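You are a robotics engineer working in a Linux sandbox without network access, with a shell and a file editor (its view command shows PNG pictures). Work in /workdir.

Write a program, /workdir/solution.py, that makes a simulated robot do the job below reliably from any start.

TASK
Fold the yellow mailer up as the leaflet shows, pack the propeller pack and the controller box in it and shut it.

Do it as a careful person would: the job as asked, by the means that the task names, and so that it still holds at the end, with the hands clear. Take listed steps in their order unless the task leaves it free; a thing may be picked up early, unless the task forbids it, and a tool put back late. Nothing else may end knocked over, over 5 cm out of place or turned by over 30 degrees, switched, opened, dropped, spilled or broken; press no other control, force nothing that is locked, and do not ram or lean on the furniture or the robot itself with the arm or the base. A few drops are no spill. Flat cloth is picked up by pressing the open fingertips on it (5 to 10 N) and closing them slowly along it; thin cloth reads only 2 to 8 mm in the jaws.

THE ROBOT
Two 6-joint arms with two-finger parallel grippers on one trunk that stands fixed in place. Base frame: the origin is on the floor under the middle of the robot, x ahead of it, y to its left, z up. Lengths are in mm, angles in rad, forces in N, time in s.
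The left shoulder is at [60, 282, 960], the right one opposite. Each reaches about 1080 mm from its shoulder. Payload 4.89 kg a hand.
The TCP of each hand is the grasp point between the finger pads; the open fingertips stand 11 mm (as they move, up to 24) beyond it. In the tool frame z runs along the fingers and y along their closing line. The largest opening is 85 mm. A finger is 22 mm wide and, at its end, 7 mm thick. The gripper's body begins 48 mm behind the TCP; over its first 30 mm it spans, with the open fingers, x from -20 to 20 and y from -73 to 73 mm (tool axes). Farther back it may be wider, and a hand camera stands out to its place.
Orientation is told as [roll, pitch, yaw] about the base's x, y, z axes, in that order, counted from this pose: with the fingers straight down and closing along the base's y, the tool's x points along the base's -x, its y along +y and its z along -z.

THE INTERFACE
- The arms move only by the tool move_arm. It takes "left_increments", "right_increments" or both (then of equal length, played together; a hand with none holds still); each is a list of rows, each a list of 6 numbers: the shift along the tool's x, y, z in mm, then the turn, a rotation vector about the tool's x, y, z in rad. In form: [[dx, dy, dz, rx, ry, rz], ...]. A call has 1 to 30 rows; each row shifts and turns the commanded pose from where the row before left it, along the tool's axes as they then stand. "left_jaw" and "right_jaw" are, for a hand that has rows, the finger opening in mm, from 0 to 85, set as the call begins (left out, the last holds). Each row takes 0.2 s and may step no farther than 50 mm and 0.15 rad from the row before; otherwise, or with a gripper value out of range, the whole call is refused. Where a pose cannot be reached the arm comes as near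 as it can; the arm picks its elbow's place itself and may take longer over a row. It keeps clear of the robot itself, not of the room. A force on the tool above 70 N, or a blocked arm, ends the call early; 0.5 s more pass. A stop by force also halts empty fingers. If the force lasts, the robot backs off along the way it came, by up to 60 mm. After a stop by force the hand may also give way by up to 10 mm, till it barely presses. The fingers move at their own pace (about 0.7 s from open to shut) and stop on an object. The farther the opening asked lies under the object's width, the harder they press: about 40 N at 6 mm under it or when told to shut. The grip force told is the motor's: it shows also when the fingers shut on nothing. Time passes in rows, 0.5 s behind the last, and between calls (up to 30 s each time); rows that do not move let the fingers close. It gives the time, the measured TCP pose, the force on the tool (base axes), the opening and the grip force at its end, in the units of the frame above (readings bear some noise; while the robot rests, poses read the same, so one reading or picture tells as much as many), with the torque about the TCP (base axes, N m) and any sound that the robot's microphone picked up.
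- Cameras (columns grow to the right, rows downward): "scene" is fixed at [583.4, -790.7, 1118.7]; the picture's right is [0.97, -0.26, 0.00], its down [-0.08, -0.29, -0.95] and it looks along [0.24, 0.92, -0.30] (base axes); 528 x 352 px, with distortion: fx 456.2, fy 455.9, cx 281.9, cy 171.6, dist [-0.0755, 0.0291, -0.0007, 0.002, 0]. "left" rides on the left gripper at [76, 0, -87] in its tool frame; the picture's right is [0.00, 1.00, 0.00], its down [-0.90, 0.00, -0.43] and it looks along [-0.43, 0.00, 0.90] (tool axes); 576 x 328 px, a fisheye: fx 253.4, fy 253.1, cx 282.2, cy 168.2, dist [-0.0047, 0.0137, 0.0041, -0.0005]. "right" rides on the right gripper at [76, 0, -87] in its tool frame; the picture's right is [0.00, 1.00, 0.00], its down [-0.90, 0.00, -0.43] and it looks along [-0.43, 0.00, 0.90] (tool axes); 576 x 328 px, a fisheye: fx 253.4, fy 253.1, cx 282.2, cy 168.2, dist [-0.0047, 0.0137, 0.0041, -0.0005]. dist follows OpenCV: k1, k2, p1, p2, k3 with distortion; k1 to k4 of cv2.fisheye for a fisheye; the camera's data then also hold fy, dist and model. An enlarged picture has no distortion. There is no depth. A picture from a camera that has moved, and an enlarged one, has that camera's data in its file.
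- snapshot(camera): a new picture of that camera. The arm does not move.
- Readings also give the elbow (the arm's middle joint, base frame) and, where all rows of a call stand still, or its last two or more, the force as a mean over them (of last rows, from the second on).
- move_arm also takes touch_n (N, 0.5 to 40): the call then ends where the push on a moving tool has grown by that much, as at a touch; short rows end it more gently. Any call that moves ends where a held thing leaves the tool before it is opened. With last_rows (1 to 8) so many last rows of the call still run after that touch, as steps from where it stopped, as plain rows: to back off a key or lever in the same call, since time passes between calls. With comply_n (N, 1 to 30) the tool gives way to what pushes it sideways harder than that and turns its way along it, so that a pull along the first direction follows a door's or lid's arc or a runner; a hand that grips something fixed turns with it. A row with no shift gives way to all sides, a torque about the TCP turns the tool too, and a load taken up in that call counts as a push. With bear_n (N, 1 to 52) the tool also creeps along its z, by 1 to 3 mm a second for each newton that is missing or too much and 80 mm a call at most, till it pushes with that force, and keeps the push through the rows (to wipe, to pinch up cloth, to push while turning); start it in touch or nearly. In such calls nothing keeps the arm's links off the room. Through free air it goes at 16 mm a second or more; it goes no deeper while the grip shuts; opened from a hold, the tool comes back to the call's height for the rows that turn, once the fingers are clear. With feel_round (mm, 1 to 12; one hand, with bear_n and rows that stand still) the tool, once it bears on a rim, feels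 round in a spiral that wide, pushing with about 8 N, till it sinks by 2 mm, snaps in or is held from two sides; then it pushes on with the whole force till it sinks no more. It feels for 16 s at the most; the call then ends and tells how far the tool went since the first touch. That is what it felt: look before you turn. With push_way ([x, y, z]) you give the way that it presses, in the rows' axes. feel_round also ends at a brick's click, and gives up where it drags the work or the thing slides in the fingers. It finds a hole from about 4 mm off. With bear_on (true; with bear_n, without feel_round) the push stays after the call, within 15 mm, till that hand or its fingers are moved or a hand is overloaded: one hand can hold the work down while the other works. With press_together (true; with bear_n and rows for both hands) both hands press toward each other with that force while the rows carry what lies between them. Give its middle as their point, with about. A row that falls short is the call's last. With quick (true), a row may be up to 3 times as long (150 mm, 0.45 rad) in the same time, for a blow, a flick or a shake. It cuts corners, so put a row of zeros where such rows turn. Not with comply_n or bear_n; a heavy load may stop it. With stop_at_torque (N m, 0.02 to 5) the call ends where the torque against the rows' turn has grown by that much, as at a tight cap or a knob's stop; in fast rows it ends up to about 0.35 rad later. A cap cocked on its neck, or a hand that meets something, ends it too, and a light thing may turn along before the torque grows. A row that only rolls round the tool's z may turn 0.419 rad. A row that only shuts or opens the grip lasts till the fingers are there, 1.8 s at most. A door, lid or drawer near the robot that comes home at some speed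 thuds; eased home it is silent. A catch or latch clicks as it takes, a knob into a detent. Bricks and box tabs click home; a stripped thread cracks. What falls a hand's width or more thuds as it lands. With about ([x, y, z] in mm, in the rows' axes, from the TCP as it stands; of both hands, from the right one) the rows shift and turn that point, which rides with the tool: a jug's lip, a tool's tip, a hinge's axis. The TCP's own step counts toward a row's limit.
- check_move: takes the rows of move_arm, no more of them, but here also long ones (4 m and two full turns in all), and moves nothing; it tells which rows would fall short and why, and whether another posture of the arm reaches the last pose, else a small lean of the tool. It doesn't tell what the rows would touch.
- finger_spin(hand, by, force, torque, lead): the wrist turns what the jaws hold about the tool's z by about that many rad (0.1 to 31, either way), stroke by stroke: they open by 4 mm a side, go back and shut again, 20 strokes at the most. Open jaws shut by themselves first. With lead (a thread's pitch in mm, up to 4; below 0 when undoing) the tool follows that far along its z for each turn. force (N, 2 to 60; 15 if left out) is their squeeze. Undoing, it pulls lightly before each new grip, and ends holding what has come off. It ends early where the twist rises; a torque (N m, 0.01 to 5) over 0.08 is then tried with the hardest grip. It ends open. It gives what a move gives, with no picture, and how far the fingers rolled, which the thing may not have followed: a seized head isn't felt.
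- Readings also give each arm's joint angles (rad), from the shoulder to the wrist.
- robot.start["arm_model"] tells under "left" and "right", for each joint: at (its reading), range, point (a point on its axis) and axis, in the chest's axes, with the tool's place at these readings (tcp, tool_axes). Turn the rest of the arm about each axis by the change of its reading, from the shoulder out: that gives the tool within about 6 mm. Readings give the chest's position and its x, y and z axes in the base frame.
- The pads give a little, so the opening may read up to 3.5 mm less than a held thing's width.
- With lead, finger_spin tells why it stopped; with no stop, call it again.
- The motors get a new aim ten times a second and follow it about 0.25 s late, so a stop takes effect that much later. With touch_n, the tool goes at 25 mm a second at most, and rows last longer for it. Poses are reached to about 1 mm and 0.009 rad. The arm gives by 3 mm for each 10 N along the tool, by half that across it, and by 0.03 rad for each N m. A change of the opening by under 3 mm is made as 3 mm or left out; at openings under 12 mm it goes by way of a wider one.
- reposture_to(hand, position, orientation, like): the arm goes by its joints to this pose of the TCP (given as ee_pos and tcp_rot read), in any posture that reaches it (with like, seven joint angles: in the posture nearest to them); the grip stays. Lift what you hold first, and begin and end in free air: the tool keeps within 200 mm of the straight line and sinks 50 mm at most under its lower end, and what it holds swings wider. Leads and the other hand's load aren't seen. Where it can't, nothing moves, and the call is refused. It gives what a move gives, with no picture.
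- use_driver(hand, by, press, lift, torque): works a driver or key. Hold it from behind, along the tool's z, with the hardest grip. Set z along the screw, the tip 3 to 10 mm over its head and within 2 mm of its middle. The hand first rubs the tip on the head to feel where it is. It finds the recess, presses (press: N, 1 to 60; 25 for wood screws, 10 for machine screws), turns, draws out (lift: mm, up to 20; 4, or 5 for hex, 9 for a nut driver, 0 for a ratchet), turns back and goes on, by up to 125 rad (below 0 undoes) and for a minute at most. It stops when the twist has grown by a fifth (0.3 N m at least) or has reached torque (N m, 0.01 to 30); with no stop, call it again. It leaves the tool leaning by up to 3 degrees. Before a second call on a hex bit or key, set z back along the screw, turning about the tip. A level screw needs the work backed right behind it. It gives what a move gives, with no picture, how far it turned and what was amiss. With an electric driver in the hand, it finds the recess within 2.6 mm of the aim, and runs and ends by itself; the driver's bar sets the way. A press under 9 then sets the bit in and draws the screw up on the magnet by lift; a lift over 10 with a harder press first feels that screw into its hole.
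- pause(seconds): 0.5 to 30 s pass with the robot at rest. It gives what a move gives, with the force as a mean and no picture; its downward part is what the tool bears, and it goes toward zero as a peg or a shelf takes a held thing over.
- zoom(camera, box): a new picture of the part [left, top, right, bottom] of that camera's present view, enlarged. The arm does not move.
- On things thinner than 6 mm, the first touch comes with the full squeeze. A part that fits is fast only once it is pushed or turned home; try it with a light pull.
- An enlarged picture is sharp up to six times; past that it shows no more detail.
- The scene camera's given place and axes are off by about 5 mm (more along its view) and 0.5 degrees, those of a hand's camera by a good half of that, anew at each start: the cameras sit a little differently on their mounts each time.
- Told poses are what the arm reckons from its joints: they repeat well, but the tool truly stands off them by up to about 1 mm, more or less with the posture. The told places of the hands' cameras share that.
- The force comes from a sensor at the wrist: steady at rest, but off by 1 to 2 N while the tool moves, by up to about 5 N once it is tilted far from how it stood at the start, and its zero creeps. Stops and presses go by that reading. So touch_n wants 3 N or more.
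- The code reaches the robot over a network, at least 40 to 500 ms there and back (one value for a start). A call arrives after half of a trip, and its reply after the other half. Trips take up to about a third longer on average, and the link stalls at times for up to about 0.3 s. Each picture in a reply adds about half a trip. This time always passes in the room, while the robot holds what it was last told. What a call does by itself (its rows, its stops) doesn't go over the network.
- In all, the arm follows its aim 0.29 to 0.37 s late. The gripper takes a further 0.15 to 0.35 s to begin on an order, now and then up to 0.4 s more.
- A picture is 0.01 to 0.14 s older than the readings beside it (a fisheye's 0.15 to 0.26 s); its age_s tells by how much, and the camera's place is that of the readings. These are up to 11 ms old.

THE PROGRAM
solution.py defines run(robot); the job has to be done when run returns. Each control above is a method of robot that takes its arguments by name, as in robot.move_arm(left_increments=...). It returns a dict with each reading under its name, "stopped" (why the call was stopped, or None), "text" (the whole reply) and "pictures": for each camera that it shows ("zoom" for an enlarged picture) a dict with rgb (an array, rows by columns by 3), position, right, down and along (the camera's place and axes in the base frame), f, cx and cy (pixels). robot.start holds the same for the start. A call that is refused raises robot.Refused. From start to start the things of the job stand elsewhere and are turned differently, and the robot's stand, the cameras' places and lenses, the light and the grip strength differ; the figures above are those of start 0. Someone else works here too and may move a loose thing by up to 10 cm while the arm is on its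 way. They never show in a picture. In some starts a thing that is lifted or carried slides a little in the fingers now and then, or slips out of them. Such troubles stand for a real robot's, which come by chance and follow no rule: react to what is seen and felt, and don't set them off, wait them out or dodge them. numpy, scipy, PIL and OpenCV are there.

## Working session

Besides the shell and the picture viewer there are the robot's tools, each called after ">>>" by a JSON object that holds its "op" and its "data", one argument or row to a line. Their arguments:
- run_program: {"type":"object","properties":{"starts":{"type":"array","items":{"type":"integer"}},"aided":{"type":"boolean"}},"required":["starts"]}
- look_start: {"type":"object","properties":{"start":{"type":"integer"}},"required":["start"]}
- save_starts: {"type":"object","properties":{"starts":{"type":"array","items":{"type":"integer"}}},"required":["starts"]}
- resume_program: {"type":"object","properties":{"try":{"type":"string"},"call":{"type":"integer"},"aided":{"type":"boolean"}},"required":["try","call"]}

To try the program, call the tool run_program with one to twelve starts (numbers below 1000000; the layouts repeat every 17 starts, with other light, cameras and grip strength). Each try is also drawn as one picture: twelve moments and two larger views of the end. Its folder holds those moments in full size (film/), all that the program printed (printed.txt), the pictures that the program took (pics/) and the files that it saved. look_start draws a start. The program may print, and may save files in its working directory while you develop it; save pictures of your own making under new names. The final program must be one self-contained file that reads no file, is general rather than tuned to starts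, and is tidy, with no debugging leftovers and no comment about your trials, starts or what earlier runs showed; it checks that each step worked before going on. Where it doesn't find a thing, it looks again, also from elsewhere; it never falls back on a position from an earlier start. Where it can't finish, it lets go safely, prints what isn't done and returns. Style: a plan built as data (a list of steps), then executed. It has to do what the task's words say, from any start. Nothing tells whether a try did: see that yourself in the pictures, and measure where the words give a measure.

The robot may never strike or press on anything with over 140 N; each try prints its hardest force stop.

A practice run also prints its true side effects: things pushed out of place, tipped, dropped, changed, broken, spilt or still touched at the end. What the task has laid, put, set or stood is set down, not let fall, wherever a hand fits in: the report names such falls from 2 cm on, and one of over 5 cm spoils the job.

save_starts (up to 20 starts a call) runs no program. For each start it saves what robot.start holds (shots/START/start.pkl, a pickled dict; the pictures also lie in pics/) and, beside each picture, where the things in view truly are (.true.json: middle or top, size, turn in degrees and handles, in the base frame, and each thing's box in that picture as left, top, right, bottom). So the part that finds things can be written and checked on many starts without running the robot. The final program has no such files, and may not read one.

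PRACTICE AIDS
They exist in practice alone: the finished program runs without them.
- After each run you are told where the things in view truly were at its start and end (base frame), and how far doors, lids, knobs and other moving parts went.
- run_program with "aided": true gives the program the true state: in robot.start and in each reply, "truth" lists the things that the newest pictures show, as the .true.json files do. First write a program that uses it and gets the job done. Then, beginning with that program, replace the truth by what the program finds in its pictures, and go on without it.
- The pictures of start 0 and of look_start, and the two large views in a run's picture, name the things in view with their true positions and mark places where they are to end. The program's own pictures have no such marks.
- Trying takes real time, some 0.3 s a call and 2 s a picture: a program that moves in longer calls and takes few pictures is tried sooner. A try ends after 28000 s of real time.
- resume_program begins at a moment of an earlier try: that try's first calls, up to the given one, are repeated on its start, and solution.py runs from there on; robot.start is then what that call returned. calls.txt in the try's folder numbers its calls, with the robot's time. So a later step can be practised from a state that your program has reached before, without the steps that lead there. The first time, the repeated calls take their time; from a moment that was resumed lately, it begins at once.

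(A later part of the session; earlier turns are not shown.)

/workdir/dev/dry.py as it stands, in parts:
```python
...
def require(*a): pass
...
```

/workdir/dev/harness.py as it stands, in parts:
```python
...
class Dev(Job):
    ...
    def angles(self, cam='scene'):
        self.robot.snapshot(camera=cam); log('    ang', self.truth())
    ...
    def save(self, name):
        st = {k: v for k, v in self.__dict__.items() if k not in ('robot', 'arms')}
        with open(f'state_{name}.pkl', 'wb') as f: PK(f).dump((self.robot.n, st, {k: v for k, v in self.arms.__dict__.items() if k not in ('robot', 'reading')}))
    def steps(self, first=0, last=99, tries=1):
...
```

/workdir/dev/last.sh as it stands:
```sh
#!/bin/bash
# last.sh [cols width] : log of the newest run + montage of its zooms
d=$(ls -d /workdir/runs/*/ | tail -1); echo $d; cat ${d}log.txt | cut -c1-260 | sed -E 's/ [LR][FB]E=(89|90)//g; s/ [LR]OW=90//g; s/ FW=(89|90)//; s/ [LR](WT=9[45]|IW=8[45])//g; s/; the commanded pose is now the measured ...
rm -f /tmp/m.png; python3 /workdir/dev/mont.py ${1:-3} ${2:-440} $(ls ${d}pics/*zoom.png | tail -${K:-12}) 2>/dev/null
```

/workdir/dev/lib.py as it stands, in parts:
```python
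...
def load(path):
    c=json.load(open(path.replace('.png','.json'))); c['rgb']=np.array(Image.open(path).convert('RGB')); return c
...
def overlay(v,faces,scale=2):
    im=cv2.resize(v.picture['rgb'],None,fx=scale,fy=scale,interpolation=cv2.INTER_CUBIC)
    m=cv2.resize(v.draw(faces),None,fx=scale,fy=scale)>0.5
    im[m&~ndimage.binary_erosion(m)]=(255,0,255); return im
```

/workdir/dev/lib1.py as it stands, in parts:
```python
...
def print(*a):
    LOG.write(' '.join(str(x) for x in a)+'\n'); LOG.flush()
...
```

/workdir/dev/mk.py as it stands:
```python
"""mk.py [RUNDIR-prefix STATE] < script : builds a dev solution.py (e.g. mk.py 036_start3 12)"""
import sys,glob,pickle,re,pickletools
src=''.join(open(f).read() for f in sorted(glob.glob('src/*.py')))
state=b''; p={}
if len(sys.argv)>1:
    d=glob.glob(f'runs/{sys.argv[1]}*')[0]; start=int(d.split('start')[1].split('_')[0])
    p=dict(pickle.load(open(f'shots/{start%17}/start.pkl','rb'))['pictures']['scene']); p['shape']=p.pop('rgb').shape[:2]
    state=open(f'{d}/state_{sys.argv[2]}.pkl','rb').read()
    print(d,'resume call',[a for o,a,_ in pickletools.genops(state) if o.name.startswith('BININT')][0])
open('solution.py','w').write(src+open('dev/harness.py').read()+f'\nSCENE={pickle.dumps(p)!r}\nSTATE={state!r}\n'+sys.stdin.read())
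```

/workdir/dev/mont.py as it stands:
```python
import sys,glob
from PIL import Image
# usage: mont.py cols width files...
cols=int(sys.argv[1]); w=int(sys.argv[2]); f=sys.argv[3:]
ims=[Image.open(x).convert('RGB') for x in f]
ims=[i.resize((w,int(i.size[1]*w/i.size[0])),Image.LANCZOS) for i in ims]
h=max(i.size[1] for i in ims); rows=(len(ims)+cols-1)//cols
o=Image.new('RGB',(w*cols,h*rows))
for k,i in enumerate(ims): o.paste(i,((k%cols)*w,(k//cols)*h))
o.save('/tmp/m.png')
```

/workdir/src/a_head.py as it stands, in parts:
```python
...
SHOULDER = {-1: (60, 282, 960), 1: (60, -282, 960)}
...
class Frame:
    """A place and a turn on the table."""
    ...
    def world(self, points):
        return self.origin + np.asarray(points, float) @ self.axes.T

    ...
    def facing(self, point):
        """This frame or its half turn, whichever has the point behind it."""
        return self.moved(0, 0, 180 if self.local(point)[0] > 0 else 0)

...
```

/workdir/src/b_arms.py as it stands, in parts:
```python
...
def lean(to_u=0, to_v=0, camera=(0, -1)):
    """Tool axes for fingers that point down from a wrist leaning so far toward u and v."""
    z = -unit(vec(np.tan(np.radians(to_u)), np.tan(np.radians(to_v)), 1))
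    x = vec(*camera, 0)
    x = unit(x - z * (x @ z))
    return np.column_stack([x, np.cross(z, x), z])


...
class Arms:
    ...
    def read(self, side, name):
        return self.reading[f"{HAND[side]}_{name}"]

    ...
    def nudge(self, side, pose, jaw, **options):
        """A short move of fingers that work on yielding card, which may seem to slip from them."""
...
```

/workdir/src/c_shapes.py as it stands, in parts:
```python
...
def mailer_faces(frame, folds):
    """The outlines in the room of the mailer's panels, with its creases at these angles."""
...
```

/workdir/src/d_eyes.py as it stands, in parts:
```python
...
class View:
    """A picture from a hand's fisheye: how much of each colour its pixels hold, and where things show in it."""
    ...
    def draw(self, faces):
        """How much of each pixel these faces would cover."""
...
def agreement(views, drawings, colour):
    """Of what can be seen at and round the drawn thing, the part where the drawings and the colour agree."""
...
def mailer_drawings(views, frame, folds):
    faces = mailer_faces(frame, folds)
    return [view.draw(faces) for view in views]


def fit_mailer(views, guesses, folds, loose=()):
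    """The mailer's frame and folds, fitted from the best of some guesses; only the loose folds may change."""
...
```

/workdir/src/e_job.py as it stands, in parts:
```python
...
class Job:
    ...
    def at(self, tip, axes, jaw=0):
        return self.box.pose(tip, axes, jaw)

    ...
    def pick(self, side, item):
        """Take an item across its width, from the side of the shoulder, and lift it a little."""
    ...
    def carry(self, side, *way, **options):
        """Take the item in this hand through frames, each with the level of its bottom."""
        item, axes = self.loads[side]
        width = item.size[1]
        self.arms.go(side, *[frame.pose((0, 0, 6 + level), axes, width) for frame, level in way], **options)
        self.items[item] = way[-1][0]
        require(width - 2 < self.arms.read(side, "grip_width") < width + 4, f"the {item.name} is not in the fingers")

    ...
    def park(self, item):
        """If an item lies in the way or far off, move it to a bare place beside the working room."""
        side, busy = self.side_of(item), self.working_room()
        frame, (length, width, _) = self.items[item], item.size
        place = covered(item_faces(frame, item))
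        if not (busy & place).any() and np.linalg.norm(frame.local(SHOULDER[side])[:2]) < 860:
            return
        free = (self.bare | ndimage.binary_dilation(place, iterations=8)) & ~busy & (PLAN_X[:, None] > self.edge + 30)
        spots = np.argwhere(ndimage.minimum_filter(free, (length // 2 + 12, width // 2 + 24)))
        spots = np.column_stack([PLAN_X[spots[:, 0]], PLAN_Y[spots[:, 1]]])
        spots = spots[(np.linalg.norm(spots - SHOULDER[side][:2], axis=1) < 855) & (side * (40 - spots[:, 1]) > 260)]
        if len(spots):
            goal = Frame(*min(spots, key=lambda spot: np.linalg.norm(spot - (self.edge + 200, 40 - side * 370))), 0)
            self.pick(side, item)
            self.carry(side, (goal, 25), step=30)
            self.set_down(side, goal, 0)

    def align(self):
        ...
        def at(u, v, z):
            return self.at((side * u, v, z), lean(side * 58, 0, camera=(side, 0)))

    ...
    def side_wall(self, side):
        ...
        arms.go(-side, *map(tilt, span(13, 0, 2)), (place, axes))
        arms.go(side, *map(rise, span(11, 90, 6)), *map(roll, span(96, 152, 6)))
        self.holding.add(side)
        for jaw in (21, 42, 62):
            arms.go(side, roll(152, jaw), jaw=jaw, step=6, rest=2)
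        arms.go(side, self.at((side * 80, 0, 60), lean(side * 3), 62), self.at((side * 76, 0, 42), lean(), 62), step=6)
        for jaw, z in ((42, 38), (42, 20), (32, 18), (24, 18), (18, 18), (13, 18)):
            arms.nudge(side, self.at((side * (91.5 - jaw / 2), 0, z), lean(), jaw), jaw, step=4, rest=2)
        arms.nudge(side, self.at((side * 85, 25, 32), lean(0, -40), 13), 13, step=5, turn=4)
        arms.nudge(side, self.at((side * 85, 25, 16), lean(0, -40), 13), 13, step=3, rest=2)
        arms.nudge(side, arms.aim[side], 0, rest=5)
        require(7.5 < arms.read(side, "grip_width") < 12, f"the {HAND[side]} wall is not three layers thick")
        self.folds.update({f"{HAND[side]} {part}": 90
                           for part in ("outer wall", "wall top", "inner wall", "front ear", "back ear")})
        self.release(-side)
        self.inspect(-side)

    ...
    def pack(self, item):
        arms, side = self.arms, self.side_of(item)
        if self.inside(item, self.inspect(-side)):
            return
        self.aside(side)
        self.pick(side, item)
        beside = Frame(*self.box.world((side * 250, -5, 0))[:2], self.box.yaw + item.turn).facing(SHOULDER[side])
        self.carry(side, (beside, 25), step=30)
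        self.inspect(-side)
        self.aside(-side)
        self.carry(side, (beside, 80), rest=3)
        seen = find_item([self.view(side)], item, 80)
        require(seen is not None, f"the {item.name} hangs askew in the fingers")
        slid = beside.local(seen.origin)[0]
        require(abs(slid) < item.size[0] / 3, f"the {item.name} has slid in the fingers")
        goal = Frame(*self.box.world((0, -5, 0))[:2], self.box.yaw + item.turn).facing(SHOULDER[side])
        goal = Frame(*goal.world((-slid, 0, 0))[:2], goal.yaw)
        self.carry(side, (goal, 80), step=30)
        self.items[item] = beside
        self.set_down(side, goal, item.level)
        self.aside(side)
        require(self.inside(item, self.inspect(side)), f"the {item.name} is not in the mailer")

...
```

```bash
cd /workdir; dev/last.sh 3 440
```

```text
/workdir/runs/040_start7/
[8] @44 back_wall
    dbg BW=148 LBE=-31 LID=-6 RBE=-31 box [669.0, 35.0] -94.0 tilt 0 err [1.5 2.8 1.4] [array([-20.1,  11.7,  33.2]), array([ -1.6, -29.4,  12.9])]
    #58 saw BW=86 LID=4 | BW=87 LBE=-15 RBE=-15 box [669.0, 35.0] -94.0 tilt 0 err [0.6 0.3 0.1]
    dbg BW=148 LBE=-34 LID=-6 RBE=-34 box [669.0, 35.0] -94.0 tilt 0 err [0.6 0.3 0.1] [array([-19.6,  11.9,  32.2]), array([ -1.4, -29.7,  12.7])]
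    #69 saw BW=87 LID=4 | LBE=-17 RBE=-17 box [669.0, 35.0] -94.0 tilt 0 err [0.5 0.7 0.1]
[9] @69 front_wall
    dbg BW=85 FW=146 LBE=-17 LFE=-26 RBE=-17 RFE=-26 box [672.0, 34.0] -95.0 tilt 0 err [-2.5  1.7  1.1] [array([-43.5,  -7.6,  31.7]), array([28.7, 24.2,  4.8])]
    #82 saw BW=82 LID=6 FW=87 | BW=85 FW=87 LBE=-17 LFE=-12 RBE=-17 RFE=-12 box [672.0, 34.0] -95.0 tilt 0 err [2.2 0.3 0.7]
[10] @82 ears -1
    #101 saw BW=81 LID=-4 LFE=88 | BW=77 LBE=84 RBE=-17 RFE=-12 box [676.0, 32.0] -95.0 tilt 0 err [ 2.3 -0.4  1.3]
[11] @101 ears 1
    #123 saw BW=85 LID=-3 FW=92 RBE=88 RFE=88 | BW=82 LBE=84 LW=9 RBE=85 RFE=94 box [681.0, 35.0] -94.0 tilt 0 err [ 1.5  1.1 -0. ]
[12] @123 square_back 1
    #131 saw BW=91 LID=-2 FW=91 | LBE=84 LW=9 RBE=84 RFE=94 box [681.0, 35.0] -94.0 tilt 0 err [ 1.7  1.2 -0. ]
[13] @131 side_wall 1
      #144 side_wall:819 stopped in row 4 (right hand): the held thing left the tool
      #149 side_wall:820 stopped in row 6 (right hand): the held thing left the tool
    #159 saw BW=91 LID=-5 | BW=87 LBE=84 RIW=101 RWT=79 box [681.0, 36.0] -94.0 tilt 0 err [3.6 0.8 0.9]
[14] @159 side_wall -1
      #160 hover:494 heard: click
      #176 side_wall:820 stopped in row 8 (left hand): the held thing left the tool
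    #186 saw BW=92 LID=-11 | LID=-8 LIW=108 LW=14 LWT=72 box [686.0, 37.0] -93.0 tilt 0 err [ 2.   1.3 -0.6]
[15] @186 seat -1
      #192 seat:835 heard: click
    #197 saw BW=95 LID=-15 LOW=92 | LID=-8 LW=14 box [686.0, 37.0] -93.0 tilt 0 err [ 2.2 -0.8  1.4]
[16] @197 seat 1
    #205 saw BW=93 LID=-12 ROW=91 | LID=-8 LW=14 box [686.0, 37.0] -93.0 tilt 0 err [ 2.5  1.6 -0.6]
[17] @205 end
```

```bash
cd /workdir
sed -n '/^\[13\]/,/^\[16\]/p' runs/040_start7/detail.txt | cut -c1-150
```

```text
[13] @131 side_wall 1
  #132 385.7 hover:494 R FL [-1.4, 1.4, 6.9] w2.7 FR [-0.4, -0.5, 0.5] w0.0
  #133 389.7 hover:494 R FL [-1.7, -0.5, 6.9] w2.7 FR [-1.5, -0.9, 0.1] w0.0
  #134 392.3 side_wall:810 L FL [-0.7, -0.3, 0.2] w2.7 FR [-1.9, -0.5, 0.4] w0.0
  #135 393.7 side_wall:811 R FL [-1.3, 2.3, -0.3] w2.7 FR [-1.7, -4.0, 0.4] w0.0
  #136 396.5 side_wall:812 L FL [-3.0, -1.6, 8.3] w2.7 FR [-2.3, -1.4, -0.8] w0.0
  #137 402.7 side_wall:813 R FL [-1.2, 0.5, 6.7] w2.7 FR [-0.7, -2.7, 1.6] w0.0
  #138 404.4 side_wall:816 R FL [-1.4, 0.7, 6.9] w2.7 FR [0.5, 0.4, 3.5] w20.7
  #139 406.2 side_wall:816 R FL [-1.3, 0.6, 6.8] w2.7 FR [0.7, 0.3, 1.7] w42.0
  #140 408.0 side_wall:816 R FL [-1.3, 0.8, 6.7] w2.7 FR [-0.7, -0.3, 1.5] w62.1
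  #141 410.8 side_wall:817 R FL [-1.1, 0.3, 6.6] w2.7 FR [0.8, 0.4, 2.6] w62.4
  #142 412.6 side_wall:819 R FL [-1.5, 0.4, 7.0] w2.7 FR [-0.8, 2.1, 1.2] w42.9
  #143 415.0 side_wall:819 R FL [-1.1, 0.5, 6.7] w2.7 FR [-0.7, -0.1, 1.7] w42.3
  #144 417.0 side_wall:819 R FL [-0.7, -0.4, 0.7] w2.7 FR [-0.5, 1.1, 1.6] w31.5
      #144 side_wall:819 stopped in row 4 (right hand): the held thing left the tool; the commanded pose is now the measured one
  #145 418.8 side_wall:819 LR FL [1.0, -0.4, 10.5] w2.7 FR [-1.3, 1.8, 0.3] w31.5
  #146 420.5 side_wall:819 R FL [0.4, -0.3, 10.0] w2.7 FR [-1.5, 3.5, -0.3] w25.2
  #147 422.8 side_wall:819 R FL [0.1, -1.7, 11.1] w2.7 FR [-1.4, 3.0, -0.1] w20.1
  #148 425.0 side_wall:819 R FL [0.1, -1.5, 10.4] w2.7 FR [0.2, 4.3, 0.9] w14.7
  #149 427.4 side_wall:820 R FL [-0.6, -0.9, 0.8] w3.3 FR [-1.8, 1.4, 0.5] w13.5
      #149 side_wall:820 stopped in row 6 (right hand): the held thing left the tool; the commanded pose is now the measured one
  #150 429.6 side_wall:820 LR FL [2.7, -1.2, 9.1] w3.3 FR [-4.0, 2.3, 1.1] w12.9
  #151 432.2 side_wall:821 R FL [2.5, -1.1, 9.0] w2.7 FR [-1.5, 2.4, 8.7] w13.5
  #152 434.8 side_wall:822 R FL [2.8, -0.5, 7.9] w2.7 FR [-4.6, -4.7, 5.7] w9.6
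  #153 435.9 release:527 L FL [3.8, 0.3, -0.9] w3.3 FR [-5.1, -2.8, 5.4] w9.6
  #154 438.6 release:528 L FL [-0.7, -0.2, -0.4] w24.0 FR [-1.8, -0.2, 6.7] w9.3
  #155 439.9 release:529 L FL [-0.9, -0.3, -0.8] w24.0 FR [-3.9, -1.1, 8.9] w9.3
  #156 443.1 inspect:581 L FL [-0.6, -0.2, -0.5] w0.0 FR [-3.0, -1.3, 6.4] w9.3
  #158 447.7 inspect:581 L FL [0.3, -0.1, -0.5] w0.0 FR [1.0, -0.3, 10.9] w9.3
    #159 saw BW=91 LID=-5 FW=90 | BW=87 LBE=84 RIW=101 RWT=79 box [681.0, 36.0] -94.0 tilt 0 err [3.6 0.8 0.9]
[14] @159 side_wall -1
  #160 453.7 hover:494 L FL [-0.9, -0.2, -0.2] w0.0 FR [-0.3, -0.4, 4.0] w9.3
      #160 hover:494 heard: click
  #161 457.6 hover:494 L FL [-0.7, 0.4, 0.0] w0.0 FR [-3.9, -1.2, 15.7] w9.6
  #162 460.2 side_wall:810 R FL [-0.7, 0.2, 0.2] w0.0 FR [-0.6, 0.3, 0.3] w9.6
  #163 461.6 side_wall:811 L FL [-0.7, 0.5, -0.1] w0.0 FR [-1.2, 0.3, 0.0] w9.6
  #164 464.3 side_wall:812 R FL [-1.0, 0.6, -0.7] w0.0 FR [-1.1, -0.6, 3.2] w9.6
  #165 470.5 side_wall:813 L FL [-0.1, 1.1, 1.9] w0.0 FR [-0.9, -2.1, 11.8] w9.6
  #166 472.3 side_wall:816 L FL [-0.5, 0.2, 2.0] w20.7 FR [-0.4, -1.4, 1.7] w9.6
  #167 474.1 side_wall:816 L FL [-0.1, 0.6, 1.1] w42.0 FR [0.9, -0.9, 6.2] w9.6
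  #168 475.9 side_wall:816 L FL [-0.5, 1.0, 1.0] w61.5 FR [-4.0, -1.9, 11.1] w9.6
  #169 478.7 side_wall:817 L FL [-0.6, 0.4, 2.4] w62.1 FR [-4.6, -1.2, 14.5] w9.6
  #170 480.5 side_wall:819 L FL [-1.2, 0.3, 1.1] w42.3 FR [-3.2, 0.2, 7.8] w9.6
  #171 482.9 side_wall:819 L FL [-0.8, -0.5, 1.4] w42.3 FR [-0.3, -0.2, 7.4] w9.6
  #172 484.6 side_wall:819 L FL [-0.6, -2.0, -0.3] w32.4 FR [-1.0, 0.0, 7.3] w9.6
  #173 486.4 side_wall:819 L FL [-0.8, -4.0, -0.7] w25.2 FR [-0.9, 2.1, 7.0] w9.6
  #174 488.0 side_wall:819 L FL [-0.7, -5.7, 0.0] w21.3 FR [0.0, 4.1, 6.8] w9.6
  #175 489.5 side_wall:819 L FL [-0.8, -5.0, 1.0] w15.6 FR [0.6, 4.5, 6.3] w9.6
  #176 492.5 side_wall:820 L FL [-0.1, -0.7, -1.9] w13.2 FR [-0.2, 0.7, 3.6] w9.6
      #176 side_wall:820 stopped in row 8 (left hand): the held thing left the tool; the commanded pose is now the measured one
  #177 494.1 side_wall:820 LR FL [-0.9, -2.0, -1.7] w12.9 FR [3.7, 3.0, 7.2] w9.6
  #178 496.7 side_wall:821 L FL [0.0, -2.8, 6.0] w13.2 FR [3.4, 3.1, 7.3] w9.6
  #179 499.3 side_wall:822 L FL [-0.5, 1.6, 6.2] w9.6 FR [3.0, 1.4, 7.8] w9.6
  #180 500.5 release:527 R FL [-2.2, 0.8, 6.4] w9.6 FR [3.6, 1.1, 0.8] w9.6
  #181 503.1 release:528 R FL [-0.1, 0.6, 5.7] w9.6 FR [-0.9, -0.8, 1.8] w24.3
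  #182 504.6 release:529 R FL [0.4, 1.0, 5.2] w9.6 FR [-1.8, 0.3, 0.8] w24.3
  #183 509.6 inspect:581 R FL [-1.0, 0.9, 4.9] w9.3 FR [-1.0, 0.4, 0.0] w0.0
  #185 514.2 inspect:581 R FL [-0.2, 0.9, 4.9] w9.3 FR [-0.9, 0.2, 0.2] w0.0
    #186 saw BW=92 LID=-11 FW=90 | LID=-8 LIW=108 LW=14 LWT=72 box [686.0, 37.0] -93.0 tilt 0 err [ 2.   1.3 -0.6]
[15] @186 seat -1
  #187 517.5 release:527 L FL [0.5, 0.5, -1.5] w9.3 FR [-1.1, 0.2, 0.2] w0.0
  #188 519.6 release:528 L FL [0.7, 0.4, -0.9] w24.3 FR [-0.9, 0.2, 0.1] w0.0
  #189 521.0 release:529 L FL [0.9, 0.5, -1.0] w24.3 FR [-0.7, 0.3, 0.2] w0.0
  #190 524.8 hover:494 R FL [0.6, 0.8, -1.0] w24.3 FR [-0.9, -0.8, 1.0] w0.0
  #191 527.3 hover:494 L FL [0.4, -0.4, 0.1] w0.0 FR [-0.7, -0.5, 0.9] w0.0
  #192 530.3 seat:835 L FL [-4.5, 0.4, 15.5] w0.0 FR [-1.1, -0.3, 1.0] w0.0
      #192 seat:835 heard: click
  #193 532.5 hover:494 L FL [0.3, -0.4, -0.2] w0.0 FR [-1.2, -0.5, 0.2] w0.0
  #194 537.3 inspect:581 L FL [-0.8, 0.3, -0.5] w0.0 FR [-1.9, -0.7, 0.4] w0.0
  #196 542.0 inspect:581 L FL [-0.4, 0.2, -0.6] w0.0 FR [-2.0, -0.5, 0.7] w0.0
    #197 saw BW=95 LID=-15 FW=90 LOW=92 | LID=-8 LW=14 box [686.0, 37.0] -93.0 tilt 0 err [ 2.2 -0.8  1.4]
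[16] @197 seat 1
```

```bash
cd /workdir && python3 - <<'E'
s=open('src/e_job.py').read()
s=s.replace('''        arms.nudge(side, self.at((side * 85, 25, 16), lean(0, -40), 13), 13, step=3, rest=2)
        arms.nudge(side, arms.aim[side], 0, rest=5)
''','''        arms.nudge(side, self.at((side * 85, 25, 10), lean(0, -40), 13), 13, step=3, rest=2)
        self.angles()
        arms.nudge(side, arms.aim[side], 0, rest=5)
        self.angles()
        arms.nudge(side, self.at((side * 85, 25, 16), lean(0, -40), 13), 0, step=3, rest=1)
''')
open('src/e_job.py','w').write(s)
E
python3 dev/mk.py 040_start7 13 <<'E'
def script(j):
    j.steps(13,22)
E
sed -i '/^        self.angles()$/d' src/e_job.py
```

```text
runs/040_start7 resume call 131
```

>>> {"op": "resume_program", "data": {
  "try": "040_start7",
  "call": 131,
  "aided": true
}}

```text
start 7: the program ran to its end; ended at 689 s after 127 calls; force stops 0; side effects: post props is still touched; picture: runs/041_start7/film.png
truly, at the start (base frame, mm): yellow mailer middle [768.0, 114.0, 752.0], turned -76.0 degrees; propeller pack middle [759.0, 360.0, 760.0], turned -38.0 degrees; yellow mailer inside top [772.0, 115.0, 753.0], turned -76.0 degrees; controller box middle [951.0, -176.0, 759.0], turned -127.0 degrees; yellow mailer left inner wall middle [723.0, 297.0, 751.0], turned to 0.0 degrees (shut 90.0, open 0.0); yellow mailer left front ear middle [663.0, 199.0, 752.0], turned to -0.0 degrees (shut 90.0, open 0.0); yellow mailer right front ear middle [715.0, -10.0, 752.0], turned to -0.0 degrees (shut 90.0, open 0.0); yellow mailer left wall top middle [731.0, 264.0, 751.0], turned to -0.0 degrees (shut 90.0, open 0.0); yellow mailer left outer wall middle [739.0, 230.0,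 751.0], turned to -0.0 degrees (shut 90.0, open 0.0); yellow mailer right inner wall middle [814.0, -69.0, 751.0], turned to 0.0 degrees (shut 90.0, open 0.0); red plug middle [651.0, -453.0, 757.0], turned 0.0 degrees; yellow mailer right wall top middle [805.0, -36.0, 751.0], turned to 0.0 degrees (shut 90.0, open 0.0); yellow mailer right outer wall middle [797.0, -3.0, 751.0], turned to -0.0 degrees (shut 90.0, open 0.0); yellow plug middle [714.0, -460.0, 756.0], turned 0.0 degrees; yellow mailer front wall middle [688.0, 94.0, 752.0], turned to -0.0 degrees (shut 90.0, open 0.0); yellow mailer left back ear middle [821.0, 238.0, 751.0], turned to 0.0 degrees (shut 90.0, open 0.0)
truly, at the end (base frame, mm): yellow mailer middle [693.0, 35.0, 751.0], turned -97.0 degrees; propeller pack middle [692.0, 180.0, 838.0], turned 166.0 degrees; controller box middle [690.0, 33.0, 762.0], turned 175.0 degrees; yellow mailer left wall top middle [704.0, 119.0, 815.0], turned to 87.9 degrees (shut 90.0, open 0.0); yellow mailer left lid wing middle [755.0, 128.0, 864.0], turned to 8.8 degrees (shut 90.0, open 0.0); yellow mailer left outer wall middle [704.0, 123.0, 783.0], turned to 89.6 degrees (shut 90.0, open 0.0); yellow mailer left front ear middle [675.0, 123.0, 782.0], turned to 89.4 degrees (shut 90.0, open 0.0); yellow mailer left inner wall middle [703.0, 116.0, 784.0], turned to 91.5 degrees (shut 90.0, open 0.0); yellow mailer lid middle [746.0, 28.0, 864.0], turned to -0.7 degrees (shut 90.0, open 0.0); yellow mailer front wall middle [642.0, 41.0, 783.0], turned to 89.4 degrees (shut 90.0, open 0.0); yellow mailer back wall middle [745.0, 28.0, 783.0], turned to 89.3 degrees (shut 90.0, open 0.0); yellow mailer right lid wing middle [734.0, -71.0, 864.0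], turned to 0.0 degrees (shut 90.0, open 0.0); yellow mailer tuck flap middle [748.0, 28.0, 942.0], turned to 0.6 degrees (shut 90.0, open 0.0); yellow mailer right wall top middle [683.0, -50.0, 815.0], turned to 88.6 degrees (shut 90.0, open 0.0); yellow mailer right outer wall middle [682.0, -53.0, 783.0], turned to 89.6 degrees (shut 90.0, open 0.0); red plug middle [651.0, -453.0, 757.0], turned 0.0 degrees
truly, parts that move: yellow mailer left inner wall turns from 90 (shut) to 0 (open) degrees: 0 at the start, 0 to 108.1 on the way, 91.5 at the end; yellow mailer left front ear turns from 90 (shut) to 0 (open) degrees: -0 at the start, -25.6 to 159.5 on the way, 89.4 at the end; yellow mailer right front ear turns from 90 (shut) to 0 (open) degrees: -0 at the start, -25.6 to 164.2 on the way, 89.4 at the end; yellow mailer left wall top turns from 90 (shut) to 0 (open) degrees: -0 at the start, -0 to 99.3 on the way, 87.9 at the end; yellow mailer left outer wall turns from 90 (shut) to 0 (open) degrees: -0 at the start, -0 to 90.4 on the way, 89.6 at the end; yellow mailer right inner wall turns from 90 (shut) to 0 (open) degrees: 0 at the start, 0 to 106.2 on the way, 90.8 at the end; yellow mailer right wall top turns from 90 (shut) to 0 (open) degrees: 0 at the start, 0 to 99.3 on the way, 88.6 at the end; yellow mailer right outer wall turns from 90 (shut) to 0 (open) degrees: -0 at the start, -0 to 90.4 on the way, 89.6 at the end
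```

```bash
cd /workdir; dev/last.sh 3 440
```

```text
/workdir/runs/041_start7/
[13] @131 side_wall 1
      #148 side_wall:820 stopped in row 9 (right hand): the held thing left the tool
    ang BW=87 LBE=84 RIW=106 RWT=70 box [681.0, 35.0] -94.0 tilt 0 err [ 1.7  1.2 -0. ]
    ang BW=87 LBE=84 RIW=105 RWT=75 box [681.0, 35.0] -93.0 tilt 0 err [ 1.7  1.2 -1. ]
    #161 saw BW=92 LID=-6 | BW=87 LBE=84 RIW=102 RWT=78 box [682.0, 36.0] -94.0 tilt 0 err [ 3.1 -0.1  1.4]
[14] @161 side_wall -1
      #178 side_wall:820 heard: click stopped in row 5 (left hand): the held thing left the tool
    ang LIW=107 LW=9 LWT=70 RIW=100 RWT=81 box [684.0, 37.0] -95.0 tilt 0 err [ 1.1 -1.1  2.4]
    ang LIW=108 LW=9 LWT=72 RIW=99 RWT=81 box [684.0, 36.0] -94.0 tilt 0 err [ 1.1 -0.1  1.4]
    #191 saw BW=91 LID=-3 | LIW=104 LW=9 LWT=76 RIW=97 RWT=82 box [687.0, 36.0] -93.0 tilt 0 err [ 2.1  1.9 -0.3]
[15] @191 seat -1
      #197 seat:838 heard: click
    #202 saw BW=94 LID=-6 LOW=92 | LW=9 RIW=97 RWT=82 box [687.0, 36.0] -92.0 tilt 0 err [ 2.1 -0.7  1.1]
[16] @202 seat 1
    #210 saw BW=93 LID=-4 ROW=91 | LW=9 box [687.0, 36.0] -92.0 tilt 0 err [ 2.6  2.1 -0.8]
[17] @210 pack blue
    #214 saw BW=94 LID=-5 | LW=9 box [687.0, 36.0] -92.0 tilt 0 err [ 1.8 -0.9  1.2]
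    found controller box [ 799.8 -328.1] 180 err [-0.2  0.9 -0.2] 1 views
    #225 saw BW=94 LID=-6 | LW=9 box [687.0, 36.0] -92.0 tilt 0 err [ 1.9 -1.   1.1]
    #238 saw BW=92 LID=-3 | LW=9 box [687.0, 36.0] -92.0 tilt 0 err [ 2.1  1.8 -0.8]
[18] @238 pack green
    #242 saw BW=92 LID=-3 | LW=9 box [687.0, 36.0] -92.0 tilt 0 err [ 2.4  2.3 -0.8]
    found propeller pack [808.8 441.4] 0 err [ 0.8 -0.6  0.1] 1 views
    #253 saw BW=92 LID=-3 | LW=9 box [687.0, 36.0] -92.0 tilt 0 err [ 2.4  2.1 -0.9]
      #257 carry:624 left hand out of reach, approached as far as the arm can: row 11 (row 11: joint 6 at its end (1 is at the shou
  TROUBLE out of reach
    dbg LW=9 box [693.0, 35.0] -97.0 tilt 0 err [-3.6  3.1  4.1] [array([-141.8,   -4.9,   85.8]), array([250.3, -30.8, 151.4])]
FAILED out of reach
```

```bash
cd /workdir && grep -n "side_wall:82[0-9]" runs/041_start7/detail.txt | cut -c1-130; python3 - <<'E'
s=open('src/e_job.py').read()
a=s.index("        arms.nudge(side, self.at((side * 85, 25, 32)"); b=s.index("        require(7.5 < arms.read")
s=s[:a]+'''        arms.nudge(side, self.at((side * 85, 25, 30), lean(0, -40), 13), 13, step=5, turn=4)
        for jaw, z in ((0, 30), (0, 22), (13, 10), (0, 16)):
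            arms.nudge(side, self.at((side * 85, 25, z), lean(0, -40)), jaw, step=4, rest=4)
            self.angles()
'''+s[b:]
s=s.replace('''        self.pick(side, item)
        beside = Frame(*self.box.world((side * 250, -5, 0))[:2], self.box.yaw + item.turn).facing(SHOULDER[side])
        self.carry(side, (beside, 25), step=30)
''','''        taken = self.pick(side, item)

        def place(u):
            frame = Frame(*self.box.world((u, -5, 0))[:2], self.box.yaw + item.turn)
            return frame.facing(self.box.world((side * 1000, -1000, 0)))

        beside = place(side * 250)
        self.carry(side, (Frame(*taken.origin[:2], 0), 25), (beside, 25), step=30)
''')
s=s.replace('''        goal = Frame(*self.box.world((0, -5, 0))[:2], self.box.yaw + item.turn).facing(SHOULDER[side])
        goal = Frame(*goal.world((-slid, 0, 0))[:2], goal.yaw)
''','''        goal = Frame(*place(0).world((-slid, 0, 0))[:2], place(0).yaw)
''')
open('src/e_job.py','w').write(s)
E
python3 dev/mk.py 041_start7 14 <<'E'
def script(j):
    j.steps(14,22)
E
sed -i '/^ *self.angles()$/d' src/e_job.py; python3 dev/dry.py <<'E'
def script(j): j.steps(8)
E
```

```text
18:  #148 422.7 side_wall:820 R FL [-1.1, -0.7, 0.6] w2.7 FR [-1.2, 0.6, 0.3] w12.9
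19:      #148 side_wall:820 stopped in row 9 (right hand): the held thing left the tool; the commanded pose is now the measured on
20:  #149 424.2 side_wall:820 LR FL [3.9, -1.3, 9.5] w2.7 FR [-3.0, 2.0, 0.3] w12.3
21:  #150 427.2 side_wall:821 R FL [3.6, -0.9, 9.4] w2.7 FR [-2.2, -1.2, 21.3] w13.2
23:  #152 430.3 side_wall:823 R FL [2.1, -0.7, 10.2] w3.3 FR [-3.8, -4.0, 18.1] w9.6
25:  #154 432.4 side_wall:825 R FL [1.2, -0.6, 10.1] w3.3 FR [0.5, -2.9, 8.3] w9.6
49:  #178 489.6 side_wall:820 L FL [-0.4, -0.8, -1.1] w13.2 FR [-0.3, 1.5, 1.7] w9.6
50:      #178 side_wall:820 heard: click stopped in row 5 (left hand): the held thing left the tool; the commanded pose is now the
51:  #179 491.8 side_wall:820 LR FL [-0.4, -2.1, -2.1] w12.3 FR [2.2, 2.8, 7.4] w9.6
52:  #180 494.8 side_wall:821 L FL [-1.7, -0.9, 18.0] w12.9 FR [1.4, 2.3, 7.4] w9.6
54:  #182 497.6 side_wall:823 L FL [1.4, 1.9, 17.5] w9.9 FR [3.9, 1.4, 7.1] w9.6
56:  #184 499.7 side_wall:825 L FL [-1.5, 1.6, 6.2] w9.6 FR [2.8, 0.4, 6.2] w9.3
runs/041_start7 resume call 161
edge 600 y 40
 rows 1923
edge 650 y 40
left ['together:166', 'back_wall:724', 'steps:42'] err 0 elbow 0.40 sinw2 0.64 w3 1.56
left ['together:166', 'back_wall:730', 'steps:42'] err 0 elbow 0.41 sinw2 0.64 w3 1.74
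 rows 1923
```

>>> {"op": "resume_program", "data": {
  "try": "041_start7",
  "call": 161,
  "aided": true
}}

```text
start 7: the program ran to its end; ended at 781 s after 132 calls; force stops 0; side effects: mailer front is still touched; picture: runs/042_start7/film.png
truly, at the start (base frame, mm): yellow mailer middle [768.0, 114.0, 752.0], turned -76.0 degrees; propeller pack middle [759.0, 360.0, 760.0], turned -38.0 degrees; yellow mailer inside top [772.0, 115.0, 753.0], turned -76.0 degrees; controller box middle [951.0, -176.0, 759.0], turned -127.0 degrees; yellow mailer left inner wall middle [723.0, 297.0, 751.0], turned to 0.0 degrees (shut 90.0, open 0.0); yellow mailer left front ear middle [663.0, 199.0, 752.0], turned to -0.0 degrees (shut 90.0, open 0.0); yellow mailer right front ear middle [715.0, -10.0, 752.0], turned to -0.0 degrees (shut 90.0, open 0.0); yellow mailer left wall top middle [731.0, 264.0, 751.0], turned to -0.0 degrees (shut 90.0, open 0.0); yellow mailer left outer wall middle [739.0, 230.0, 751.0], turned to -0.0 degrees (shut 90.0, open 0.0); yellow mailer right inner wall middle [814.0, -69.0, 751.0], turned to 0.0 degrees (shut 90.0, open 0.0); red plug middle [651.0, -453.0, 757.0], turned 0.0 degrees; yellow mailer right wall top middle [805.0, -36.0, 751.0], turned to 0.0 degrees (shut 90.0, open 0.0); yellow mailer right outer wall middle [797.0, -3.0, 751.0], turned to -0.0 degrees (shut 90.0, open 0.0); yellow plug middle [714.0, -460.0, 756.0], turned 0.0 degrees; yellow mailer front wall middle [688.0, 94.0, 752.0], turned to -0.0 degrees (shut 90.0, open 0.0); yellow mailer left back ear middle [821.0, 238.0, 751.0], turned to 0.0 degrees (shut 90.0, open 0.0)
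truly, at the end (base frame, mm): yellow mailer middle [693.0, 12.0, 752.0], turned -102.0 degrees; propeller pack middle [688.0, 23.0, 779.0], turned -92.0 degrees; yellow mailer inside top [697.0, 11.0, 753.0], turned -102.0 degrees; controller box middle [692.0, 13.0, 762.0], turned 170.0 degrees; yellow mailer front wall middle [642.0, 23.0, 783.0], turned to 89.7 degrees (shut 90.0, open 0.0); yellow mailer left wall top middle [710.0, 95.0, 814.0], turned to 93.6 degrees (shut 90.0, open 0.0); yellow mailer left inner wall middle [710.0, 92.0, 783.0], turned to 85.8 degrees (shut 90.0, open 0.0); yellow mailer left outer wall middle [711.0, 99.0, 783.0], turned to 89.6 degrees (shut 90.0, open 0.0); yellow mailer back wall middle [744.0, 1.0, 783.0], turned to 89.4 degrees (shut 90.0, open 0.0); yellow mailer lid middle [745.0, 1.0, 864.0], turned to -1.2 degrees (shut 90.0, open 0.0); yellow mailer left lid wing middle [762.0, 99.0, 864.0], turned to 11.4 degrees (shut 90.0, open 0.0); yellow mailer tuck flap middle [720.0, 6.0, 919.0], turned to 80.9 degrees (shut 90.0, open 0.0); yellow mailer right wall top middle [675.0, -71.0, 815.0], turned to 88.2 degrees (shut 90.0, open 0.0); yellow mailer right inner wall middle [676.0, -68.0, 784.0], turned to 91.1 degrees (shut 90.0, open 0.0); yellow mailer right outer wall middle [675.0, -75.0, 783.0], turned to 89.6 degrees (shut 90.0, open 0.0); yellow mailer right lid wing middle [725.0, -97.0, 864.0], turned to 0.0 degrees (shut 90.0, open 0.0)
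truly, parts that move: yellow mailer left inner wall turns from 90 (shut) to 0 (open) degrees: 0 at the start, 0 to 99.5 on the way, 85.8 at the end; yellow mailer left front ear turns from 90 (shut) to 0 (open) degrees: -0 at the start, -0 to 90.8 on the way, 89.4 at the end; yellow mailer right front ear turns from 90 (shut) to 0 (open) degrees: -0 at the start, -0 to 93.6 on the way, 89.5 at the end; yellow mailer left wall top turns from 90 (shut) to 0 (open) degrees: -0 at the start, -0 to 99.4 on the way, 93.6 at the end; yellow mailer left outer wall turns from 90 (shut) to 0 (open) degrees: -0 at the start, -0 to 90.4 on the way, 89.6 at the end; yellow mailer right inner wall turns from 90 (shut) to 0 (open) degrees: 0 at the start, 0 to 106.2 on the way, 91.1 at the end; yellow mailer right wall top turns from 90 (shut) to 0 (open) degrees: 0 at the start, 0 to 99.3 on the way, 88.2 at the end; yellow mailer right outer wall turns from 90 (shut) to 0 (open) degrees: -0 at the start, -0 to 90.4 on the way, 89.6 at the end
```

```bash
cd /workdir; dev/last.sh 3 440
```

```text
/workdir/runs/042_start7/
[14] @161 side_wall -1
      #178 side_wall:820 heard: click stopped in row 1 (left hand): the held thing left the tool
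    ang LIW=99 LW=9 LWT=81 RIW=101 RWT=80 box [682.0, 36.0] -94.0 tilt 0 err [ 3.1 -0.1  1.4]
      #182 side_wall:822 heard: click
    ang LIW=99 LW=9 LWT=82 RIW=100 RWT=80 box [682.0, 36.0] -94.0 tilt 0 err [ 3.1 -0.1  1.4]
    ang LIW=86 LW=9 LWT=93 RIW=100 RWT=81 box [682.0, 36.0] -94.0 tilt 0 err [ 3.1 -0.1  1.4]
    ang LIW=86 LW=9 RIW=99 RWT=81 box [681.0, 37.0] -94.0 tilt 0 err [ 4.1 -1.1  1.4]
    #194 saw BW=92 LID=-2 | LIW=86 LW=9 RIW=98 RWT=81 box [683.0, 37.0] -93.0 tilt 0 err [ 2.1  2.1 -0.5]
[15] @194 seat -1
    #205 saw BW=94 LID=-6 LOW=93 | LIW=86 LW=9 LWT=93 RIW=98 RWT=81 box [684.0, 37.0] -93.0 tilt 0 err [ 2.1 -1.3  1.9]
[16] @205 seat 1
    #213 saw BW=93 LID=-4 ROW=91 | LIW=86 LW=9 LWT=93 box [684.0, 37.0] -93.0 tilt 0 err [ 2.6  1.5 -0.1]
[17] @213 pack blue
    #217 saw BW=94 LID=-6 | LIW=86 LW=9 LWT=93 box [684.0, 37.0] -93.0 tilt 0 err [ 2.1 -1.4  1.9]
    found controller box [ 800.1 -328.2] 180 err [ 0.1  0.8 -0.2] 1 views
    #228 saw BW=94 LID=-6 | LW=9 LWT=93 box [684.0, 37.0] -93.0 tilt 0 err [ 2.3 -1.6  1.8]
    #241 saw BW=93 LID=-4 | LIW=86 LW=9 LWT=93 box [684.0, 37.0] -93.0 tilt 0 err [ 2.8  1.7 -0.2]
[18] @241 pack green
    #245 saw BW=92 LID=-3 | LIW=86 LW=9 LWT=93 box [684.0, 37.0] -93.0 tilt 0 err [ 2.5  1.8 -0.2]
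    found propeller pack [808.7 441.4] 0 err [ 0.7 -0.6  0.2] 1 views
    #256 saw BW=92 LID=-3 | LIW=86 LW=9 LWT=93 box [684.0, 37.0] -93.0 tilt 0 err [ 3.   1.8 -0.2]
    #269 saw BW=94 LID=-8 | LIW=86 LW=12 box [688.0, 11.0] -104.0 tilt 0 err [ 2.5 -1.5  1.7]
[19] @269 tuck_flap
    #292 saw BW=94 LID=-8 TF=-99 | LIW=86 LW=11 TF=81 box [693.0, 12.0] -102.0 tilt 0 err [-2.5 -2.5 -0.3]
  TROUBLE the mailer does not look as it should
    dbg LIW=86 LW=11 TF=81 box [693.0, 12.0] -102.0 tilt 0 err [-2.5 -2.5 -0.3] [array([-32.4, -50.3,  46.4]), array([160.9, -90.3, 311.6])]
FAILED the mailer does not look as it should
```

```bash
cd /workdir && sed -n '/^\[18\]/,$p' runs/042_start7/detail.txt | cut -c1-130; cat dev/lib.py; ls runs/042_start7/pics | tail -24
```

```text
[18] @241 pack green
  #242 645.5 inspect:581 R FL [-0.5, 0.2, -0.2] w0.0 FR [-1.6, 0.2, 0.4] w0.0
  #244 650.1 inspect:581 R FL [-0.5, 0.0, -0.2] w0.0 FR [-1.1, 0.0, 0.9] w0.0
    #245 saw BW=92 LID=-3 FW=90 | LIW=86 LW=9 LWT=93 box [684.0, 37.0] -93.0 tilt 0 err [ 2.5  1.8 -0.2]
  #246 654.1 hover:494 L FL [-0.8, -0.1, -0.2] w0.0 FR [-1.2, -0.1, 0.9] w0.0
  #247 658.5 pick:606 L FL [0.2, -0.1, -0.1] w85.2 FR [-0.7, 0.1, 0.7] w0.0
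    found propeller pack [808.7 441.4] 0 err [ 0.7 -0.6  0.2] 1 views
  #249 661.6 pick:614 L FL [-0.1, 0.0, -0.1] w68.4 FR [-0.7, -0.1, 0.3] w0.0
  #250 664.2 pick:616 L FL [-0.2, -0.2, 0.4] w45.6 FR [-0.8, 0.3, 0.3] w0.0
  #251 665.4 carry:624 L FL [0.1, 0.2, -0.2] w45.6 FR [-0.8, 0.3, 0.3] w0.0
  #252 668.9 carry:624 L FL [0.0, 0.1, -0.4] w45.6 FR [-0.6, 0.1, 0.1] w0.0
  #253 673.1 inspect:581 R FL [-0.1, 0.3, -0.3] w45.6 FR [-1.0, 0.8, -0.1] w0.0
  #255 677.8 inspect:581 R FL [-0.1, 0.3, -0.2] w45.6 FR [0.2, 0.9, -0.2] w0.0
    #256 saw BW=92 LID=-3 FW=90 | LIW=86 LW=9 LWT=93 box [684.0, 37.0] -93.0 tilt 0 err [ 3.   1.8 -0.2]
  #257 683.8 hover:494 R FL [-0.1, 0.5, -0.3] w45.6 FR [-0.6, 0.3, 0.4] w0.0
  #258 685.8 carry:624 L FL [0.1, 0.6, -0.9] w45.6 FR [-0.9, 0.4, 0.8] w0.0
  #260 689.6 carry:624 L FL [-0.1, 0.1, -0.4] w45.6 FR [-0.6, 0.6, 0.1] w0.0
  #261 691.6 carry:624 L FL [0.9, -0.8, 7.1] w45.9 FR [-0.5, 0.5, 0.5] w0.0
  #262 693.8 carry:624 L FL [1.2, -0.8, 7.3] w45.9 FR [-0.7, 0.7, 0.4] w0.0
  #263 696.2 set_down:634 L FL [-0.1, 0.2, -0.2] w52.8 FR [-0.3, 0.9, 0.2] w0.0
  #264 698.0 set_down:636 L FL [-0.2, 0.2, -0.5] w52.8 FR [-0.4, 0.8, 0.2] w0.0
  #265 701.0 hover:494 L FL [-0.8, -0.6, -0.6] w0.0 FR [-0.7, 0.8, 0.1] w0.0
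  #266 704.1 inspect:581 L FL [-0.5, 0.4, -0.8] w0.0 FR [-0.7, 0.4, 0.4] w0.0
  #268 708.8 inspect:581 L FL [-0.2, 0.1, -1.0] w0.0 FR [-0.6, 0.1, -0.2] w0.0
    #269 saw BW=94 LID=-8 FW=90 | LIW=86 LW=12 LWT=94 box [688.0, 11.0] -104.0 tilt 0 err [ 2.5 -1.5  1.7]
[19] @269 tuck_flap
  #270 713.3 hover:494 R FL [-0.2, 0.3, -0.9] w0.0 FR [-1.2, -0.2, 0.2] w0.0
  #271 717.7 hover:494 L FL [-0.8, 0.0, -0.1] w21.9 FR [-0.9, -0.1, 0.5] w0.0
  #272 719.7 hold:516 L FL [-0.6, 0.4, -0.1] w21.9 FR [-0.5, 0.3, 0.7] w0.0
  #273 721.2 hold:517 L FL [-0.9, 0.4, -0.5] w21.9 FR [-0.6, 0.1, 0.5] w0.0
  #274 723.8 hold:519 L FL [-1.0, 0.6, -0.3] w2.7 FR [-0.8, -0.2, 0.5] w0.0
  #275 725.4 hold:520 L FL [-3.3, 0.6, 10.8] w2.7 FR [-0.8, 0.1, 0.5] w0.0
  #276 727.0 hover:494 R FL [-3.0, 0.6, 10.7] w2.7 FR [-0.8, 0.2, 0.5] w0.0
  #277 730.0 tuck_flap:904 R FL [-3.3, -0.1, 11.3] w3.3 FR [-0.3, -0.1, 0.5] w80.1
  #278 732.2 tuck_flap:905 R FL [-1.3, -0.1, 10.0] w3.3 FR [-0.7, 2.2, 0.8] w3.3
  #279 735.6 tuck_flap:907 R FL [-0.2, -0.6, 10.1] w2.7 FR [-2.0, -1.7, 1.5] w2.7
  #280 738.4 tuck_flap:908 R FL [-0.6, 0.2, 9.8] w2.7 FR [-1.1, -1.2, 1.8] w60.9
  #281 740.0 tuck_flap:909 R FL [-0.2, -0.1, 9.7] w2.7 FR [-1.1, -0.6, 4.3] w61.2
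  #282 745.5 tuck_flap:910 R FL [-0.1, -0.2, 9.6] w2.7 FR [-2.1, 0.3, 4.1] w61.2
  #283 748.0 tuck_flap:911 R FL [-0.5, -0.1, 9.8] w2.7 FR [-1.1, -0.9, 1.0] w60.9
  #284 749.4 tuck_flap:912 R FL [-0.3, -0.1, 9.4] w2.7 FR [-0.8, -0.7, 1.5] w60.9
  #285 753.3 inspect:581 R FL [-0.3, -0.1, 9.9] w2.7 FR [-0.7, -0.1, -0.3] w0.0
  #287 758.0 inspect:581 R FL [-0.4, 0.0, 9.8] w2.7 FR [0.2, 0.5, 0.3] w0.0
  #289 768.9 inspect:581 R FL [-0.5, 0.1, 9.7] w2.7 FR [-1.7, 0.9, -0.7] w0.0
  #291 773.6 inspect:581 R FL [-0.5, -0.1, 10.0] w2.7 FR [-1.4, -0.7, 0.5] w0.0
    #292 saw BW=94 LID=-8 FW=90 TF=-99 | LIW=86 LW=11 LWT=94 TF=81 box [693.0, 12.0] -102.0 tilt 0 err [-2.5 -2.5 -0.3]
  TROUBLE the mailer does not look as it should
    dbg LIW=86 LW=11 LWT=94 TF=81 box [693.0, 12.0] -102.0 tilt 0 err [-2.5 -2.5 -0.3] [array([-32.4, -50.3,  46.4]), array([160.9
FAILED the mailer does not look as it should
import glob, json, pickle, time, sys
exec(''.join(open(f).read() for f in sorted(glob.glob('/workdir/src/*.py'))))
from PIL import Image
np.set_printoptions(precision=1, suppress=True, linewidth=200)
def load(path):
    c=json.load(open(path.replace('.png','.json'))); c['rgb']=np.array(Image.open(path).convert('RGB')); return c
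def truth(s):
    T={}
    for f in glob.glob(f'/workdir/shots/{s}/pics/*.true.json'):
        d=json.load(open(f))
        for t in (d if isinstance(d,list) else d['things']): T[t['name']]=t
    return T
def overlay(v,faces,scale=2):
    im=cv2.resize(v.picture['rgb'],None,fx=scale,fy=scale,interpolation=cv2.INTER_CUBIC)
    m=cv2.resize(v.draw(faces),None,fx=scale,fy=scale)>0.5
    im[m&~ndimage.binary_erosion(m)]=(255,0,255); return im
293_right.json
293_right.png
297_left.json
297_left.png
303_right.json
303_right.png
305_right.json
305_right.png
308_left.json
308_left.png
317_left.json
317_left.png
319_left.json
319_left.png
337_right.json
337_right.png
339_right.json
339_right.png
342_right.json
342_right.png
344_right.json
344_right.png
345_zoom.json
345_zoom.png
```

```bash
cd /workdir && cat > /tmp/t.py <<'E'
exec(open('/workdir/dev/lib.py').read())
import io
class UPK(pickle.Unpickler):
    def persistent_load(s, i): return globals()[i]
n,st,ar=UPK(open('runs/042_start7/state_19.pkl','rb')).load()
print(st['folds'])
V=[View(load(f'runs/042_start7/pics/{k}_right.png'),st['mounts'][1]) for k in (337,339)]
folds={**st['folds'],'tuck flap':86}
place,ang=fit_mailer(V,[st['box']],folds,['back wall','lid','front wall','tuck flap'])
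print(place.origin,place.yaw,ang, agreement(V,mailer_drawings(V,place,ang),'yellow'))
ims=[np.hstack([overlay(v,mailer_faces(place,ang),1),np.dstack([v.share['yellow']*255,v.known*128,v.draw(mailer_faces(place,ang))*255]).astype(np.uint8)]) for v in V]
Image.fromarray(np.vstack(ims)).save('/tmp/o.png')
E
python3 /tmp/t.py
```

```text
{'lid': np.float64(-7.6647613828361525), 'back wall': np.float64(94.46462057111566), 'front wall': np.float64(90.00113848013977), 'left back ear': 90, 'left front ear': 90, 'right back ear': 90, 'right front ear': 90, 'right outer wall': np.float64(91.34288272158103), 'right wall top': 90, 'right inner wall': 90, 'left outer wall': np.float64(92.52555048669045), 'left wall top': 90, 'left inner wall': 90}
[696.5  13.8 750. ] 257.39238603969324 {'lid': np.float64(-4.346396305177498), 'back wall': np.float64(92.62440304633795), 'front wall': np.float64(91.4946540491527), 'left back ear': 90, 'left front ear': 90, 'right back ear': 90, 'right front ear': 90, 'right outer wall': np.float64(91.34288272158103), 'right wall top': 90, 'right inner wall': 90, 'left outer wall': np.float64(92.52555048669045), 'left wall top': 90, 'left inner wall': 90, 'tuck flap': np.float64(94.29751226539533)} 0.78489053
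```

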